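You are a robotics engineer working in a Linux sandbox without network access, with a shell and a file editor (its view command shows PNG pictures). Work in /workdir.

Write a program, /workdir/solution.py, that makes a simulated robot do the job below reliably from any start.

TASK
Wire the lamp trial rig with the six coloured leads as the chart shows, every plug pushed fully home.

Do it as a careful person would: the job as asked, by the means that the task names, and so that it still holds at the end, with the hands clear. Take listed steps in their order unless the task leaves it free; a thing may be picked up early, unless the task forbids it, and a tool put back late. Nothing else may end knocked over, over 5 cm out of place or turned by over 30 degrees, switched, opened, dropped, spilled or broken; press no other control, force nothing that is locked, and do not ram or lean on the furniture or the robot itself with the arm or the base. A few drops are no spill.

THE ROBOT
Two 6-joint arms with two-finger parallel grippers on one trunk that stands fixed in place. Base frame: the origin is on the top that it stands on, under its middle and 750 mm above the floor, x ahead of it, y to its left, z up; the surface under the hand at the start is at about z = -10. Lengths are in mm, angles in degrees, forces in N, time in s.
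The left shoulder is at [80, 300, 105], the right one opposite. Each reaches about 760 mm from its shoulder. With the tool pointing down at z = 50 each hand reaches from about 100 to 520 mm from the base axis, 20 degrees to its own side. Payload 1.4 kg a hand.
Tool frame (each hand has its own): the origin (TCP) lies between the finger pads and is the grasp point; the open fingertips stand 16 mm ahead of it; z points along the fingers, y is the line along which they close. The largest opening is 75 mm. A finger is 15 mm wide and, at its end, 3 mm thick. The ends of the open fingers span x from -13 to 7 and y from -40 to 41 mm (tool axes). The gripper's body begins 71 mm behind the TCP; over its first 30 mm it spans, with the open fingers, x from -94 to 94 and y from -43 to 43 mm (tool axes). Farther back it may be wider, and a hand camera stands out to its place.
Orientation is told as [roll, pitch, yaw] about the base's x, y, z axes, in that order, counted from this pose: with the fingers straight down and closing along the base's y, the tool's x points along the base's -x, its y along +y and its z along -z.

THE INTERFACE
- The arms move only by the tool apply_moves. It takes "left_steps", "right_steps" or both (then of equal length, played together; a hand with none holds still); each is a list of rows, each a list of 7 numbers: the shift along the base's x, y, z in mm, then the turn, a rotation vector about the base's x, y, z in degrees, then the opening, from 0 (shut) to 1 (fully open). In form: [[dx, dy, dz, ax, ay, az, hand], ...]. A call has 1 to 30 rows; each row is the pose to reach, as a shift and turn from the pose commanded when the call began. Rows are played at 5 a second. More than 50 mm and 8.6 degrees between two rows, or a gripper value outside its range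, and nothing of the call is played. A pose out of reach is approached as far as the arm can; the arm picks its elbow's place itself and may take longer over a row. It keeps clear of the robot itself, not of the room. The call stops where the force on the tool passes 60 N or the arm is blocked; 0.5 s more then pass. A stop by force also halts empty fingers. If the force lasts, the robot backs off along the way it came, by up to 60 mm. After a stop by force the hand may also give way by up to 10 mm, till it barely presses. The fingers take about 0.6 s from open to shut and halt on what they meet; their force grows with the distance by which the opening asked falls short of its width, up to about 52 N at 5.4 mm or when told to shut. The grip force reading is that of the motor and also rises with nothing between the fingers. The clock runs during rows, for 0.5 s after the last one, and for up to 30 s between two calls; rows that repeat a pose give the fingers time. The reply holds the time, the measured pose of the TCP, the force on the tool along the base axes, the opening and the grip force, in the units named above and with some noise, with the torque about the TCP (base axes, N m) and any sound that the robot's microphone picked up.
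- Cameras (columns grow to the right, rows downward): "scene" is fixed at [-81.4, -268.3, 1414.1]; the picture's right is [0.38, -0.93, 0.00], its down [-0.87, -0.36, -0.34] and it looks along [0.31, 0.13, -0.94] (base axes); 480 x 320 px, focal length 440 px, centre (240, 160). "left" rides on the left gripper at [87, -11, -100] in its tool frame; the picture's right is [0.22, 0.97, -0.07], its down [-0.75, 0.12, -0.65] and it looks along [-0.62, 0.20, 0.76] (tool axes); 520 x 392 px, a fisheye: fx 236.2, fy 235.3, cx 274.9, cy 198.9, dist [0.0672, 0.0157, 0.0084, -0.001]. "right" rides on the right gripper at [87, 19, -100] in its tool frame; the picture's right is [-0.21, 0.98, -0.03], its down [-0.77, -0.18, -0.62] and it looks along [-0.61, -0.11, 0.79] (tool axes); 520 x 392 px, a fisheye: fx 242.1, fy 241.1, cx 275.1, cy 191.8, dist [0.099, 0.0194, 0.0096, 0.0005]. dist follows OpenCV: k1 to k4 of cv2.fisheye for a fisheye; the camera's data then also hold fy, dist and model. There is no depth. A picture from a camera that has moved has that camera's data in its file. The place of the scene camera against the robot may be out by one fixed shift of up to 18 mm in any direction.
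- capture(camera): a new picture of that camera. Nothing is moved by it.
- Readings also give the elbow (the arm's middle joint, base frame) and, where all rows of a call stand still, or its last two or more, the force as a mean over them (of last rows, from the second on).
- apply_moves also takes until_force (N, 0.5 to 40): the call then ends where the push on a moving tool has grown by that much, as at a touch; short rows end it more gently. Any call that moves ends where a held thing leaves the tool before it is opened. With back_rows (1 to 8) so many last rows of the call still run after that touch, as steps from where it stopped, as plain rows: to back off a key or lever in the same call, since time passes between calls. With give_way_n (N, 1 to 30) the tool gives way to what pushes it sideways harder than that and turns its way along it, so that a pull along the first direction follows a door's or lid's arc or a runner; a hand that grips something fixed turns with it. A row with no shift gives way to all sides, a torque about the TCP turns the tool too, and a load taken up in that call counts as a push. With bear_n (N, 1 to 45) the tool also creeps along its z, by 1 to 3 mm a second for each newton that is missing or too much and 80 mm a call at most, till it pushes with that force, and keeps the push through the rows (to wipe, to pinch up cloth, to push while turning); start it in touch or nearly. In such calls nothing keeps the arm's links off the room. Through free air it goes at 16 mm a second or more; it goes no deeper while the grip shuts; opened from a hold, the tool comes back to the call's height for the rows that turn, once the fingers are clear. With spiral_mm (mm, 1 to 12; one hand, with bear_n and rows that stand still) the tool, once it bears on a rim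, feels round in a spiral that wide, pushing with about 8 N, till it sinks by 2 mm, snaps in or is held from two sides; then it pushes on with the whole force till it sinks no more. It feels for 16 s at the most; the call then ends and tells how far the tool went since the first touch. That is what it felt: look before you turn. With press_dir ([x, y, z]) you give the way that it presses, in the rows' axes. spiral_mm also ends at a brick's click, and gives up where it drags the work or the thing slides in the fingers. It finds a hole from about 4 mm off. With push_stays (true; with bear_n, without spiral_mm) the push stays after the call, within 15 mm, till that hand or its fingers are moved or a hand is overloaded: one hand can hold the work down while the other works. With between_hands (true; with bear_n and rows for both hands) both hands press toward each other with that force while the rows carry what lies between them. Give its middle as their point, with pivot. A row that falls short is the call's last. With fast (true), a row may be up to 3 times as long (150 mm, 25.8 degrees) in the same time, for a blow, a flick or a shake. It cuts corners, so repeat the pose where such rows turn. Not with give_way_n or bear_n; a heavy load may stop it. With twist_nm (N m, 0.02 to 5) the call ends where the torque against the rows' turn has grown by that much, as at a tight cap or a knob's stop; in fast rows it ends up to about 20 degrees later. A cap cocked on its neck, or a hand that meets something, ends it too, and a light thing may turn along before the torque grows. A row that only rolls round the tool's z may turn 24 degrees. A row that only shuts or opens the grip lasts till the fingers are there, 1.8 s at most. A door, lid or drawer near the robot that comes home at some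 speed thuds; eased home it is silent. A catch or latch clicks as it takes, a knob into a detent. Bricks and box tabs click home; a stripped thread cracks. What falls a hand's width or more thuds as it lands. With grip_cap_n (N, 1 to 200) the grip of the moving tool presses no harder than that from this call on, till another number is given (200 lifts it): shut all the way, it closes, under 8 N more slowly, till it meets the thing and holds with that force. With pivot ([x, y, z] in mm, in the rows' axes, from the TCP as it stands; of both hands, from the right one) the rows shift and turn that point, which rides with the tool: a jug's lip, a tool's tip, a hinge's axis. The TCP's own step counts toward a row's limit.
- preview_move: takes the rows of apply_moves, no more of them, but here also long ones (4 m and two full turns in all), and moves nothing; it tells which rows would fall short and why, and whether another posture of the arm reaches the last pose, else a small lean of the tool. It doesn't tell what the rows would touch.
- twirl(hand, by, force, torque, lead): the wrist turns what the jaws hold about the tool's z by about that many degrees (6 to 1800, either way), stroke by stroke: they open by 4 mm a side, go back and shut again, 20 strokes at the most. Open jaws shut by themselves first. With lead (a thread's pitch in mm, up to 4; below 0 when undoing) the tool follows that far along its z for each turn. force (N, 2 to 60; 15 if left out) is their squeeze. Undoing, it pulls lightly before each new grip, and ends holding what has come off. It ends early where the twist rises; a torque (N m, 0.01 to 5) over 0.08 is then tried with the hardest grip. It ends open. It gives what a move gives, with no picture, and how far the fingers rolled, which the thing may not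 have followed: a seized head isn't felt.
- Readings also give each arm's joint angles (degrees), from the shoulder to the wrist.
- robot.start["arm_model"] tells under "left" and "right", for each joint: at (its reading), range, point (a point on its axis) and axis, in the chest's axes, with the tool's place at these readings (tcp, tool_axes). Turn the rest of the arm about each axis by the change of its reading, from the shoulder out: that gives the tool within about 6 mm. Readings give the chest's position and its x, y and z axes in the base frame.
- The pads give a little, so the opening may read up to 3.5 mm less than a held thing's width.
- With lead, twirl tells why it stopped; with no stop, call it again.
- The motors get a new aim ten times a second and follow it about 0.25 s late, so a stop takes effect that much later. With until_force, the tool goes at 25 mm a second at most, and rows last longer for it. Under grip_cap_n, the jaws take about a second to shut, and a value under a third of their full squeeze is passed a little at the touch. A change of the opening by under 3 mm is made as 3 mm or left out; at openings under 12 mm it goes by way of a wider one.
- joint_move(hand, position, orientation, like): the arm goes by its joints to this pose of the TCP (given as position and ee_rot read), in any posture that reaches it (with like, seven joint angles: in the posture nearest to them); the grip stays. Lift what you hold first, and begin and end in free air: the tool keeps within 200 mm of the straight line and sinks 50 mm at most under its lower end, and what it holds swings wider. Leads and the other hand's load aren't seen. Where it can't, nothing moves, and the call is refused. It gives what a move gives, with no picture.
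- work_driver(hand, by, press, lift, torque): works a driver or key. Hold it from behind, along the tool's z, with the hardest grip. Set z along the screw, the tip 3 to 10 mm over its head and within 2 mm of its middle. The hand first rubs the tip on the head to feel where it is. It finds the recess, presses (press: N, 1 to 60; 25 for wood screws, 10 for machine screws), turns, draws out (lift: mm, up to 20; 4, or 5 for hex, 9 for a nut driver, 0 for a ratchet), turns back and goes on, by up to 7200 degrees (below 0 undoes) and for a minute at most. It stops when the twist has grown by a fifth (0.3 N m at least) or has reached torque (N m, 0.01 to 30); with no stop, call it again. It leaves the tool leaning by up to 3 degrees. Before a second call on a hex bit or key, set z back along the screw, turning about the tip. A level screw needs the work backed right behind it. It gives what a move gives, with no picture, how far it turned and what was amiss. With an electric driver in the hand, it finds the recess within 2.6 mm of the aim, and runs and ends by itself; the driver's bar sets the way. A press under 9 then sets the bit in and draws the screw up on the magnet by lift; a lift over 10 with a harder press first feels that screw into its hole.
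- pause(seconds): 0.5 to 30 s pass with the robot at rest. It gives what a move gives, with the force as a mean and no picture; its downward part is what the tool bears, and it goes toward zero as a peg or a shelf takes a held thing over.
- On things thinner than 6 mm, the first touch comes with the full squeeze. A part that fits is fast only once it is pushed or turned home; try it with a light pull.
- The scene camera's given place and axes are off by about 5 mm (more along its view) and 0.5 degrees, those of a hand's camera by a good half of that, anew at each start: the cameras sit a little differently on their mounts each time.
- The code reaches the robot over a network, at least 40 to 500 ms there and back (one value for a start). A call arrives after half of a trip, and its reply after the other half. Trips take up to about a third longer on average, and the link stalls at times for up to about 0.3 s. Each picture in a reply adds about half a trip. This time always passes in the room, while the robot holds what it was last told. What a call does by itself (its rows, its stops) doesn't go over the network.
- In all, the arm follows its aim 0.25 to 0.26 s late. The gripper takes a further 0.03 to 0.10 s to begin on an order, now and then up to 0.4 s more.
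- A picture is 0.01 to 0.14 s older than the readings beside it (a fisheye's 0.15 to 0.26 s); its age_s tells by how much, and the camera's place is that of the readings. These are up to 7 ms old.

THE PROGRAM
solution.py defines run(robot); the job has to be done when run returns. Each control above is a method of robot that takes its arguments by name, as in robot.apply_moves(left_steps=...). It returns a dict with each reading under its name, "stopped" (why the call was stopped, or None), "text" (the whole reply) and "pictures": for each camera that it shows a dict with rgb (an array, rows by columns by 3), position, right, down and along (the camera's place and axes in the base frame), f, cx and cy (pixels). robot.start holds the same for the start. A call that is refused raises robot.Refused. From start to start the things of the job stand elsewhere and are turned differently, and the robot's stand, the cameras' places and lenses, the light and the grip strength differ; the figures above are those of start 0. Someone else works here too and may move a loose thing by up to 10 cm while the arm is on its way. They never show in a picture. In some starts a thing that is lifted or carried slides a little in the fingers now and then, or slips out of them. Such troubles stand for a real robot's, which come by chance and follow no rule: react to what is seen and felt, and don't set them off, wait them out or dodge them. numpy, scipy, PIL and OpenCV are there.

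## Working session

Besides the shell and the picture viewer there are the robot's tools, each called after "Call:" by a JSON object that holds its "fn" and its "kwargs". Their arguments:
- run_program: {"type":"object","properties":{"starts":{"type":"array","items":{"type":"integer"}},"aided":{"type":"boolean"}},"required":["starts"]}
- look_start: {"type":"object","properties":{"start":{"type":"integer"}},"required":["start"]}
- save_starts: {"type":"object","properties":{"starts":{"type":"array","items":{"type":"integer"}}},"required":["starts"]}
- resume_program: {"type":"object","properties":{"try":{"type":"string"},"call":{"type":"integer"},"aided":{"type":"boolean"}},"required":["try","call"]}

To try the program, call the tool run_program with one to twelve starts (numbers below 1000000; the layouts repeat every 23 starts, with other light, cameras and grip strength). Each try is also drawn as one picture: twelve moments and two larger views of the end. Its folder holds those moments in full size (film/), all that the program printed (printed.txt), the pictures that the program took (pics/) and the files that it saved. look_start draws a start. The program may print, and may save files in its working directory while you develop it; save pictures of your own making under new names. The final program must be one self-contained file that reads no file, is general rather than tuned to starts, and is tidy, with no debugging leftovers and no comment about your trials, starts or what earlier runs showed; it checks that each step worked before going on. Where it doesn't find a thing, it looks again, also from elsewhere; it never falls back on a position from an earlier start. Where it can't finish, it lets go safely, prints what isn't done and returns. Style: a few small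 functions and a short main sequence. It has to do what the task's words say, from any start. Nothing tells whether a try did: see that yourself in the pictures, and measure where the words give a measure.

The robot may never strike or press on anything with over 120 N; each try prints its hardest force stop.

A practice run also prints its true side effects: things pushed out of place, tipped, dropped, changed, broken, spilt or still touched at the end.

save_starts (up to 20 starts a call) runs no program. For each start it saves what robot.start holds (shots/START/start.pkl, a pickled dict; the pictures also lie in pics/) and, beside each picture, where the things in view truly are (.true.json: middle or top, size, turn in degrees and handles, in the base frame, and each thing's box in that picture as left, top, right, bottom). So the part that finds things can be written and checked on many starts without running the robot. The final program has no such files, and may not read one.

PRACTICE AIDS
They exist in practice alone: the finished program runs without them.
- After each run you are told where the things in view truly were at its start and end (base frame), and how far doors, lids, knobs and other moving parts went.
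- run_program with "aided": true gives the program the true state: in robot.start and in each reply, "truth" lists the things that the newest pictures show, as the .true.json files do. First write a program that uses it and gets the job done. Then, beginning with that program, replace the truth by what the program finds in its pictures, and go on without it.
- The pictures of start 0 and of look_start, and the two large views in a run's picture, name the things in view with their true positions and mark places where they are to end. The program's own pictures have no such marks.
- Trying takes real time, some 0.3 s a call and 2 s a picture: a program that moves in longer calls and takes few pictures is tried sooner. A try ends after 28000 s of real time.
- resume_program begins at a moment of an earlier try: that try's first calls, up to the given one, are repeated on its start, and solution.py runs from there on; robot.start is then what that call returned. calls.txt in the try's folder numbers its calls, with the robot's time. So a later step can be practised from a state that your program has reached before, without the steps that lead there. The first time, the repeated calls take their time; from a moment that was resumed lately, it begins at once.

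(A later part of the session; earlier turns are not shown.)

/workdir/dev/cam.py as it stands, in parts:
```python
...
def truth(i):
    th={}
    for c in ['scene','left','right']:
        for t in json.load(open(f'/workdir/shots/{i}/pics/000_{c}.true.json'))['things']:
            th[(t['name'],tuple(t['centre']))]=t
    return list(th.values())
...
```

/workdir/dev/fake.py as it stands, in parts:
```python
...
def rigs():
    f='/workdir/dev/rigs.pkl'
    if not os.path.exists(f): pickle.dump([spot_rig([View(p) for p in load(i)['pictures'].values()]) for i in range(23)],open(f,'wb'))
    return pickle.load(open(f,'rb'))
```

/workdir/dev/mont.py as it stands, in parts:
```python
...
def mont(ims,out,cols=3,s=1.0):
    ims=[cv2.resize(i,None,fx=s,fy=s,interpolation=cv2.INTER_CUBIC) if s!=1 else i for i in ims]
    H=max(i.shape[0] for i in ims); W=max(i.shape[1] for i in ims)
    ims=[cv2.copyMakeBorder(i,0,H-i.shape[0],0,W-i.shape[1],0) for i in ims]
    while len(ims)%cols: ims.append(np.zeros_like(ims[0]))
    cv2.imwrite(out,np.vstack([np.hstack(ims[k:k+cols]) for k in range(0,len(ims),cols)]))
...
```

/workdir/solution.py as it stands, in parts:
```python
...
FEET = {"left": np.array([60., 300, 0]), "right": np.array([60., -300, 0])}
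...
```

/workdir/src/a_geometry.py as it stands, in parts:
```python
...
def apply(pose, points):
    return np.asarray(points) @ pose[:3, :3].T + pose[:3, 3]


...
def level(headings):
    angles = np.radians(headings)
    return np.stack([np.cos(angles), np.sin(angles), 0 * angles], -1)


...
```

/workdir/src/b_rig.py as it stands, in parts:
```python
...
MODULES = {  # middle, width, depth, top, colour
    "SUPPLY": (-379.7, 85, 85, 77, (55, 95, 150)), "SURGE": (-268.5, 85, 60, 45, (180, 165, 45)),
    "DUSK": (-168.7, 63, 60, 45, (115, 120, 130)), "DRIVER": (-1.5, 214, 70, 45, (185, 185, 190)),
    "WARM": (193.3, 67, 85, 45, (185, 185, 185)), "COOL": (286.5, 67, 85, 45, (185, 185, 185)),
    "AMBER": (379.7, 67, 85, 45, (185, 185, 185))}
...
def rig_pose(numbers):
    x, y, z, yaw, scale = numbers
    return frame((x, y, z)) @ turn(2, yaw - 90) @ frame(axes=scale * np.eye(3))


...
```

```bash
cd /workdir && cat dev/build.sh dev/hook.py dev/lib.py dev/fake.py dev/t_plan2.py dev/e9.py
```

```text
#!/bin/sh
cd /workdir; cat src/*.py "$@" > solution.py; python3 -m py_compile solution.py; rm -rf __pycache__; wc -l solution.py; date
import pickle as _pk, time as _t, traceback as _tb
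np.set_printoptions(precision=2,suppress=True,linewidth=200)
VIEWS=[]; CELLS=[]; CALLS=[]; _f=open('dev.txt','w'); _t0=_t.time()
def log(*a): print('%4d %5.0f'%(len(CALLS),_t.time()-_t0),*a,file=_f,flush=True)
_look=Arm.look
def _l(s): v=_look(s); v.call=len(CALLS); VIEWS.append(v); return v
Arm.look=_l
_ci=Cell.__init__
def _c(s,r): CELLS.append(s); _ci(s,r)
Cell.__init__=_c
class _R:
    def __init__(s,r): s.r=r; s.start=r.start; s.Refused=r.Refused
    def __getattr__(s,n):
        def f(**k):
            r=getattr(s.r,n)(**k); CALLS.append((n,k,{a:b for a,b in r.items() if a!='pictures'}))
            x={a:r[a] for a in set(r)-set(s.start) if 'mean' not in a and 'allow' not in a and a!='taken'}
            if x or r['stopped']: log('EXTRA',x,r['stopped'])
            return r
        return f
_run=run
def run(robot):
    try: _run(_R(robot))
    finally:
        c=CELLS[0]; log('end')
        _pk.dump(dict(numbers=c.numbers,bench=c.bench,errors=[a.errors for a in c.arms],calls=CALLS,start=robot.start,
                      views=[dict(v.__dict__,arm=v.arm.name) for v in VIEWS]),open('log.pkl','wb'))
import os; os.environ['OPENBLAS_NUM_THREADS']='1'
import sys,glob,pickle,json,time; sys.path.insert(0,'/workdir/dev')
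for _f in sorted(glob.glob('/workdir/src/*.py')): exec(compile(open(_f).read(),_f,'exec'))
from mont import mont
from cam import load,truth
np.set_printoptions(precision=2,suppress=True,linewidth=170)
def calviews(f):
    x,D=pickle.load(open(f,'rb')); S=[]
    for d in D: v=View.__new__(View); v.__dict__.update(d); S.append(v)
    return x,S
def loadrun(run):
    """A cell and the views of a logged try."""
    D=pickle.load(open(f'/workdir/runs/{run}/log.pkl','rb')); g=globals(); old=g['spot_rig']; g['spot_rig']=lambda v:D['numbers']
    c=Cell(type('R',(),dict(start=D['start'] if 'scene' in D['start'].get('pictures',{}) else load(int(run.split('start')[1]))))); g['spot_rig']=old; c.bench=D['bench']; c.margin=15
    for a,e in zip(c.arms,D['errors']): a.errors=e
    V=[]
    for d in D['views']: v=View.__new__(View); v.__dict__.update(d); v.arm=c.arms[d['arm']=='right']; V.append(v)
    return c,V,D['calls']
"""Kinematic stand-in for the robot, for offline checks of the planner."""
from lib import *
class Fake:
    Refused=type('Refused',(Exception,),{})
    def __init__(s,i):
        s.start=load(i); s.rows=0; s.calls=0; s.w={h:75 for h in FEET}
        s.T={h:nudge([*s.start[h+'_position'],*s.start[h+'_ee_rot']])@turn(1,180) for h in FEET}
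        s.M={h:inv(s.T[h])@View(s.start['pictures'][h]).pose for h in FEET}
    def reply(s):
        r={'stopped':None,'text':''}; s.calls+=1
        for h,T in s.T.items(): r.update({h+'_position':T[:3,3].copy(),h+'_ee_rot':Rotation.from_matrix((T@turn(1,180))[:3,:3]).as_euler('xyz',degrees=True),h+'_width':s.w[h]})
        return r
    def apply_moves(s,**k):
        for h in FEET:
            if h+'_steps' in k:
                R=np.array(k[h+'_steps']); d=np.diff(np.vstack([np.zeros(7),R]),axis=0); s.rows+=len(R)
                if length(d[:,:3]).max()>50 or length(d[:,3:6]).max()>8.6: print('TOO FAR',length(d[:,:3]).max(),length(d[:,3:6]).max())
                s.T[h]=frame(s.T[h][:3,3]+R[-1,:3],Rotation.from_rotvec(R[-1,3:6],degrees=True).as_matrix()@s.T[h][:3,:3]); s.w[h]=max(R[-1,6]*75,12.3)
        return s.reply()
    def joint_move(s,hand,position,orientation): s.T[hand]=nudge([*position,*orientation])@turn(1,180); return s.reply()
    def capture(s,camera):
        P=s.T[camera]@s.M[camera]; return {'pictures':{camera:dict(s.start['pictures'][camera],position=P[:3,3],right=P[:3,0],down=P[:3,1],along=P[:3,2])}}
def rigs():
    f='/workdir/dev/rigs.pkl'
    if not os.path.exists(f): pickle.dump([spot_rig([View(p) for p in load(i)['pictures'].values()]) for i in range(23)],open(f,'wb'))
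    return pickle.load(open(f,'rb'))
import lib
from fake import *
R=rigs()
W={'brown':("SUPPLY OUT","SURGE IN"),'black':("SURGE OUT","DRIVER IN"),'purple':("DUSK OUT","DRIVER DIM"),'red':("DRIVER 1","COOL IN"),'yellow':("DRIVER 2","WARM IN"),'white':("DRIVER 3","AMBER IN")}
for i in range(23):
    T=[t for t in truth(i) if 'plug' in t['name']]; R[i][2]=np.median([t['centre'][2] for t in T])+35.5
    lib.spot_rig=lambda v:R[i]; f=Fake(i); c=Cell(f); t0=time.time(); c.park(c.arms[1]); c.park(c.arms[0]); c.margin=15
    print('%2d'%i,' '.join(''.join(a.name[0] for a,g in ways_to_plug(c,s)).replace('lll','L').replace('rrr','R') or '--' for s in SOCKETS),end=' | ')
    for col,ss in W.items():
        P=[Plug(col,frame(t['centre'][:2]+[c.bench+RADIUS])@turn(2,t['yaw']+90),1) for t in T if t['name'].startswith(col)]
        if len(P)<2: continue
        P.sort(key=lambda p:apply(inv(c.rig),p.pose[:3,3])[0]); o=col[:2]+':'
        for k,(p,s,side) in enumerate(zip(P,ss,(1,-1))):
            if p.pose[:3,0]@unit((p.pose-P[1-k].pose)[:3,3])<0: p=p._replace(pose=p.pose@turn(2,180))
            g=plan_plugging(c,p,s,side)
            if g: o+=g.arm.name[0].upper()
            else:
                m=plan_moving(c,p,s,side,None)
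                o+='(%s%d,%d)'%(m[0].arm.name[0],heading((inv(p.pose)@m[1])[:3,0]),length((m[1]-p.pose)[:3,3])) if m else '(X%s)'%p.pose[:2,3]
        print(o,end=' ')
    print('%.0fs'%(time.time()-t0))
def lookat(eye,target):
    a=unit(target-eye); r=unit(np.cross(a,-Z)); return frame(eye,np.array([r,np.cross(a,r),a]).T)
def local_rig(view,rig,reach=5):
    marks=find_marks(view,rig,reach); piv=view.tool
    f=lambda six: piv@nudge(six)@inv(piv)@rig
    six=least_squares(lambda six: np.r_[softened(mark_misses(view,f(six),marks),.5),six/[2,2,2,.3,.3,.3]],np.zeros(6)).x
    return f(six),len(marks),six
def run(robot):
    D=_pk.load(open('/workdir/runs/011_start0/log.pkl','rb')); now=robot.start; robot.start=D['start']; cell=Cell(robot); L,R=cell.arms; cell.place_rig(D['numbers']); cell.margin=15
    for a,e,o in zip(cell.arms,D['errors'],(0,27)): a.errors=e; a.reply=now; a.note(a.read_pose()); a.opening=o; a.renew_aim()
    def tr(): return [t['centre'] for t in CALLS[-1][2]['truth'] if t['name']=='brown lead plug']
    H=frame((-4,0,13.94))@turn(1,math.degrees(math.atan2(-.58,-.81)))
    TIP=H@frame((HALF_BODY+PIN,0,0))
    def socket(rig): return frame(apply(rig,(SOCKETS['SURGE IN'],0,0)),unit(rig[:3,:3]))@turn(2,90)
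    S=socket(cell.rig)
    cell.travel(L,L.solve(S@frame((-35,0,10))@inv(TIP)),20); L.look(); log(tr())
    rig=cell.rig
    def see(tag,obs=False):
        v=L.look(); r,n,six=local_rig(v,cell.rig); t=inv(socket(r))@L.pose()@TIP
        log(tag,'tip',t[:3,3],'enc',(inv(S)@L.pose()@TIP)[:3,3],n,'F',L.reading('ft_force'))
        if obs: R.look()
        return socket(r)
    def aim(off,F):
        q=L.solve(S@frame(off)@inv(TIP)); return q+levers(q,TIP[:3,3])@(F*S[:3,0])/STIFFNESS
    def push(off,F,rest=3):
        a=aim(off,F); n=int(abs(a-L.aim).max()/3)+1; L.play_aims(list(np.linspace(L.aim,a,n+1)[1:])+[a]*rest)
    L.slide(S@frame((-10,0,-3))@inv(TIP),8); S=see('standoff')
    D=np.array([.4,.8,-.9,.8,.75,.6])
    for k,(r,an) in enumerate([(2,0),(2,90),(2,180),(2,270),(3,0),(3,90),(3,180),(3,270),(1.2,45),(1.2,225),(4,135),(4,315)]):
        y,z,_=r*level(an); log('--- offset %.1f %.1f'%(y,z))
        L.play_aims([aim((-5,y,z),0)]*2+[aim((d,y,z),0)+D*a*(-1)**i for i,(d,a) in enumerate(np.linspace((-5,1.7),(-.5,.4),10))]+[aim((0,y,z),0)]*2); see('dither')
        push((0,y,z),1.5,2); see('touch')
        push((2,y,z),7); see('push')
        push((-1,y,z),-3,1); push((-8,y,z),0,2); log('back',(inv(S)@L.pose()@TIP)[:3,3])
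```

```bash
cd /workdir && cat dev/e7.py dev/e8.py dev/mont.py dev/crop.py dev/cam.py; ls runs/011_start0 shots shots/0 shots/0/pics v | head -120
```

```text
def lookat(eye,target):
    a=unit(target-eye); r=unit(np.cross(a,-Z)); return frame(eye,np.array([r,np.cross(a,r),a]).T)
def local_rig(view,rig,reach=5):
    marks=find_marks(view,rig,reach); piv=view.tool
    f=lambda six: piv@nudge(six)@inv(piv)@rig
    six=least_squares(lambda six: np.r_[softened(mark_misses(view,f(six),marks),.5),six/[2,2,2,.3,.3,.3]],np.zeros(6)).x
    return f(six),len(marks),six
def run(robot):
    cell=Cell(robot); views=calibrate(cell); L,R=cell.arms
    e=np.concatenate([length(mark_misses(v,cell.rig,v.marks)) for v in views]); log(cell.numbers,[len(v.marks) for v in views],np.percentile(e,[50,90])); log(L.errors,R.errors)
    def near(v,c): return max((p for p in find_plugs(v,cell.bench+RADIUS) if length(p[0][:2,3]-c[:2])<30),key=lambda p:p[1])[0]
    def tr(): return [t['centre'] for t in CALLS[-1][2]['truth'] if t['name']=='brown lead plug']
    G=frame((-7,0,0))@turn(1,180-35)@frame((0,0,-8))
    P=frame((351,-37,cell.bench+RADIUS))@turn(2,-100)
    cell.travel(L,L.solve(frame(60*Z)@P@G)); P=near(L.look(),P[:3,3]); log('plug',P[:3,3],heading(P[:3,0]))
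    L.slide(frame(10*Z)@P@G); v=L.look(); log('err',apply(inv(P)@L.pose()@inv(G),0*Z))
    L.slide(frame(-3*Z)@P@G,5); v=L.look(); log('err',apply(inv(P)@L.pose()@inv(G),0*Z),L.reading('mean force'))
    L.grip(0); L.look(); H=inv(L.pose())@P; log('held',L.reading('width'),H[:3,3],H[:3,0],apply(inv(P)@L.pose()@inv(G),0*Z))
    H=frame(H[:3,3]*[1,0,1])@turn(1,math.degrees(math.atan2(-H[2,0],H[0,0])))
    L.slide(frame(55*Z)@P@G); L.look()
    TIP=H@frame((HALF_BODY+PIN,0,0))
    def socket(rig): return frame(apply(rig,(SOCKETS['SURGE IN'],0,0)),unit(rig[:3,:3]))@turn(2,90)
    S=socket(cell.rig)
    cell.travel(L,L.solve(S@frame((-35,0,10))@inv(TIP)),20); L.look(); log(tr())
    best=None
    for _ in range(4000):
        eye=apply(S,cell.random.uniform((-110,-260,20),(-30,-120,140))); T=lookat(eye,apply(S,(-20,0,0)))@turn(0,cell.random.uniform(-35,-5))@turn(1,cell.random.uniform(-45,45))@inv(R.mount)
        q=cell.fits(R,T,12)
        if q is not None and (best is None or length(eye-S[:3,3])<best[0]): best=length(eye-S[:3,3]),q
    log('observer',best); cell.travel(R,best[1]); R.look()
    rig=cell.rig
    def see(tag,obs=False):
        v=L.look(); r,n,six=local_rig(v,cell.rig); t=inv(socket(r))@L.pose()@TIP
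        log(tag,'tip',t[:3,3],np.degrees(t[1:3,0]),'enc',(inv(S)@L.pose()@TIP)[:3,3],n,'F',L.reading('ft_force'),tr())
        if obs: R.look()
        return socket(r)
    def aim(off,F):
        q=L.solve(S@frame(off)@inv(TIP)); return q+levers(q,TIP[:3,3])@(F*S[:3,0])/STIFFNESS
    def push(off,F,rest=3):
        a=aim(off,F); n=int(abs(a-L.aim).max()/3)+1; L.play_aims(list(np.linspace(L.aim,a,n+1)[1:])+[a]*rest)
    L.slide(S@frame((-15,0,-3))@inv(TIP),8); S=see('standoff',1)
    for k in range(4):
        L.slide(S@frame((-2,0,0))@inv(TIP),4); S=see('near')
        if length((inv(S)@L.pose()@TIP)[1:3,3])<.8: break
    R.look()
    for d,F in ((0,2),(1,4),(3,6),(6,9),(9,12),(9,16),(9,20),(9,25),(9,10),(9,0),(9,-2),(9,-4),(9,-6),(9,-8),(9,0)):
        push((d,0,0),F); see('F %d'%F,F in(4,12,25,0))
    L.grip(22); see('open',1)
    L.slide(frame(40*Z-10*X)@L.pose()); see('up',1)
def lookat(eye,target):
    a=unit(target-eye); r=unit(np.cross(a,-Z)); return frame(eye,np.array([r,np.cross(a,r),a]).T)
def local_rig(view,rig,reach=5):
    marks=find_marks(view,rig,reach); piv=view.tool
    f=lambda six: piv@nudge(six)@inv(piv)@rig
    six=least_squares(lambda six: np.r_[softened(mark_misses(view,f(six),marks),.5),six/[2,2,2,.3,.3,.3]],np.zeros(6)).x
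    return f(six),len(marks),six
def run(robot):
    D=_pk.load(open('/workdir/runs/011_start0/log.pkl','rb')); now=robot.start; robot.start=D['start']; cell=Cell(robot); L,R=cell.arms; cell.place_rig(D['numbers']); cell.margin=15
    for a,e,o in zip(cell.arms,D['errors'],(0,27)): a.errors=e; a.reply=now; a.note(a.read_pose()); a.opening=o; a.renew_aim()
    def tr(): return [t['centre'] for t in CALLS[-1][2]['truth'] if t['name']=='brown lead plug']
    H=frame((-4,0,13.94))@turn(1,math.degrees(math.atan2(-.58,-.81)))
    TIP=H@frame((HALF_BODY+PIN,0,0))
    def socket(rig): return frame(apply(rig,(SOCKETS['SURGE IN'],0,0)),unit(rig[:3,:3]))@turn(2,90)
    S=socket(cell.rig)
    cell.travel(L,L.solve(S@frame((-35,0,10))@inv(TIP)),20); L.look(); log(tr())
    best=None
    for _ in range(4000):
        eye=apply(S,cell.random.uniform((-130,-300,20),(-30,-190,140))); T=lookat(eye,apply(S,(-20,0,0)))@turn(0,cell.random.uniform(-35,-5))@turn(1,cell.random.uniform(-35,35))@inv(R.mount)
        q=cell.fits(R,T,12)
        if q is not None and ball_gap(R.balls(q),L.balls(L.joints))<65: q=None
        if q is not None and (best is None or length(eye-S[:3,3])<best[0]): best=length(eye-S[:3,3]),q
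    log('observer',best); cell.travel(R,best[1]); R.look()
    rig=cell.rig
    def see(tag,obs=False):
        v=L.look(); r,n,six=local_rig(v,cell.rig); t=inv(socket(r))@L.pose()@TIP
        log(tag,'tip',t[:3,3],np.degrees(t[1:3,0]),'enc',(inv(S)@L.pose()@TIP)[:3,3],n,'F',L.reading('ft_force'),tr())
        if obs: R.look()
        return socket(r)
    def aim(off,F):
        q=L.solve(S@frame(off)@inv(TIP)); return q+levers(q,TIP[:3,3])@(F*S[:3,0])/STIFFNESS
    def push(off,F,rest=3):
        a=aim(off,F); n=int(abs(a-L.aim).max()/3)+1; L.play_aims(list(np.linspace(L.aim,a,n+1)[1:])+[a]*rest)
    L.slide(S@frame((-15,0,-3))@inv(TIP),8); S=see('standoff',1)
    for k in range(4):
        L.slide(S@frame((-2,0,0))@inv(TIP),4); S=see('near')
        if length((inv(S)@L.pose()@TIP)[1:3,3])<.8: break
    R.look()
    for d,F in ((0,2),(1,4),(3,6),(6,9),(9,12),(9,16),(9,20),(9,25),(9,10),(9,0),(9,-2),(9,-4),(9,-6),(9,-8),(9,0)):
        push((d,0,0),F); see('F %d'%F,F in(4,12,25,0))
    L.grip(22); see('open',1)
    L.slide(frame(40*Z-10*X)@L.pose()); see('up',1)
import sys,cv2,numpy as np
def mont(ims,out,cols=3,s=1.0):
    ims=[cv2.resize(i,None,fx=s,fy=s,interpolation=cv2.INTER_CUBIC) if s!=1 else i for i in ims]
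    H=max(i.shape[0] for i in ims); W=max(i.shape[1] for i in ims)
    ims=[cv2.copyMakeBorder(i,0,H-i.shape[0],0,W-i.shape[1],0) for i in ims]
    while len(ims)%cols: ims.append(np.zeros_like(ims[0]))
    cv2.imwrite(out,np.vstack([np.hstack(ims[k:k+cols]) for k in range(0,len(ims),cols)]))
if __name__=='__main__':
    out,cols,s=sys.argv[1],int(sys.argv[2]),float(sys.argv[3])
    ims=[]
    for f in sys.argv[4:]:
        im=cv2.imread(f)
        if 'scene' not in f and 'film' not in f: im=im[::-1,::-1].copy()
        cv2.putText(im,f.split('/')[-1][:-4],(3,14),0,0.45,(0,255,255),1); ims.append(im)
    mont(ims,out,cols,s)
import sys,cv2,numpy as np
from mont import mont
out,cols,s,x0,y0,w,h=sys.argv[1],int(sys.argv[2]),float(sys.argv[3]),*map(int,sys.argv[4:8])
ims=[]
for f in sys.argv[8:]:
    im=cv2.imread(f)[::-1,::-1][y0:y0+h,x0:x0+w]
    im=(255*(im/255.)**.7).astype(np.uint8)
    im=cv2.resize(im,None,fx=s,fy=s,interpolation=cv2.INTER_CUBIC)
    cv2.putText(im,f.split('/')[-1][:-4],(3,14),0,0.45,(0,255,255),1); ims.append(im)
mont(ims,out,cols)
import numpy as np, cv2, json, pickle
def camR(c): return np.array([c['right'],c['down'],c['along']],float).T
def project(c,P):
    P=np.asarray(P,float); q=(P-np.asarray(c['position']))@camR(c)
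    if c.get('model')=='fisheye':
        r=np.hypot(q[...,0],q[...,1])+1e-12; th=np.arctan2(r,q[...,2]); k=c['dist']; t2=th*th
        d=th*(1+t2*(k[0]+t2*(k[1]+t2*(k[2]+t2*k[3]))))
        return np.stack([c['cx']+c['f']*d*q[...,0]/r,c['cy']+c['fy']*d*q[...,1]/r],-1)
    return np.stack([c['cx']+c['f']*q[...,0]/q[...,2],c['cy']+c.get('fy',c['f'])*q[...,1]/q[...,2]],-1)
def load(i): return pickle.load(open(f'/workdir/shots/{i}/start.pkl','rb'))
def truth(i):
    th={}
    for c in ['scene','left','right']:
        for t in json.load(open(f'/workdir/shots/{i}/pics/000_{c}.true.json'))['things']:
            th[(t['name'],tuple(t['centre']))]=t
    return list(th.values())
def unproject(c,uv):
    uv=np.asarray(uv,float); x=(uv[...,0]-c['cx'])/c['f']; y=(uv[...,1]-c['cy'])/c.get('fy',c['f'])
    if c.get('model')=='fisheye':
        d=np.hypot(x,y)+1e-12; k=c['dist']; T=np.linspace(0,1.6,2000); t2=T*T
        th=np.interp(d,T*(1+t2*(k[0]+t2*(k[1]+t2*(k[2]+t2*k[3])))),T)
        q=np.stack([np.sin(th)*x/d,np.sin(th)*y/d,np.cos(th)],-1)
    else:
        q=np.stack([x,y,np.ones_like(x)],-1); q/=np.linalg.norm(q,axis=-1,keepdims=True)
    return q@camR(c).T
def moved(c,x):
    from scipy.spatial.transform import Rotation as Rot
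    R=Rot.from_rotvec(np.radians(x[3:6])).as_matrix(); c=dict(c)
    for k in ('right','down','along'): c[k]=R@c[k]
    c['position']=np.asarray(c['position'])+x[:3]; return c
runs/011_start0:
calls.txt
dev.txt
film
film.png
log.pkl
pics
printed.txt
solution.py

shots:
0
1
10
11
12
13
14
15
16
17
18
19
2
20
21
22
23
24
25
26
27
28
29
3
30
31
4
5
6
7
8
9

shots/0:
pics
start.pkl

shots/0/pics:
000_left.json
000_left.png
000_left.true.json
000_right.json
000_right.png
000_right.true.json
000_scene.json
000_scene.png
000_scene.true.json

v:
a.png
b.png
h0.png
or0.png
or1.png
sc0.png
sc1.png
sc2.png
sc3.png
```

View /workdir/start0/pics/000_scene.png

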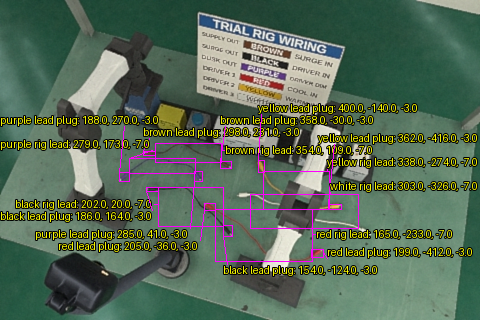

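```bash
cd /workdir/dev && cat > t_lay.py <<'EOF'
from fake import *
R=rigs()
COL={'brown':(30,80,140),'black':(0,0,0),'purple':(200,50,130),'red':(0,0,230),'yellow':(0,220,230),'white':(255,255,255)}
ims=[]
def px(p): return (int((750-p[1])/4.2),int((800-p[0])/4.2))
for i in range(23):
    im=np.full((230,380,3),(130,135,95),np.uint8); rig=rig_pose(R[i])
    for m,w,d,top,col in MODULES.values():
        cv2.fillConvexPoly(im,np.array([px(apply(rig,p)) for p in [(m-w/2,0,0),(m+w/2,0,0),(m+w/2,d,0),(m-w/2,d,0)]]),col[::-1])
    for f in FEET.values(): cv2.rectangle(im,px(f-(44,110,0)),px(f+(44,110,0)),(60,60,60),-1)
    cv2.circle(im,px((0,0)),12,(60,60,60),-1)
    T=[t for t in truth(i) if 'plug' in t['name']]
    for c in COL:
        P=[t for t in T if t['name'].startswith(c)]
        for t in P:
            p=np.array(t['centre']); d=level(t['yaw']+90)*18; cv2.line(im,px(p-d),px(p+d),COL[c],3)
        if len(P)==2: cv2.line(im,px(P[0]['centre']),px(P[1]['centre']),COL[c],1)
    cv2.putText(im,str(i),(3,15),0,.5,(255,255,255)); ims.append(im)
mont(ims,'/workdir/v/a.png',4)
EOF
python3 t_lay.py
```

```text
(no output)
```

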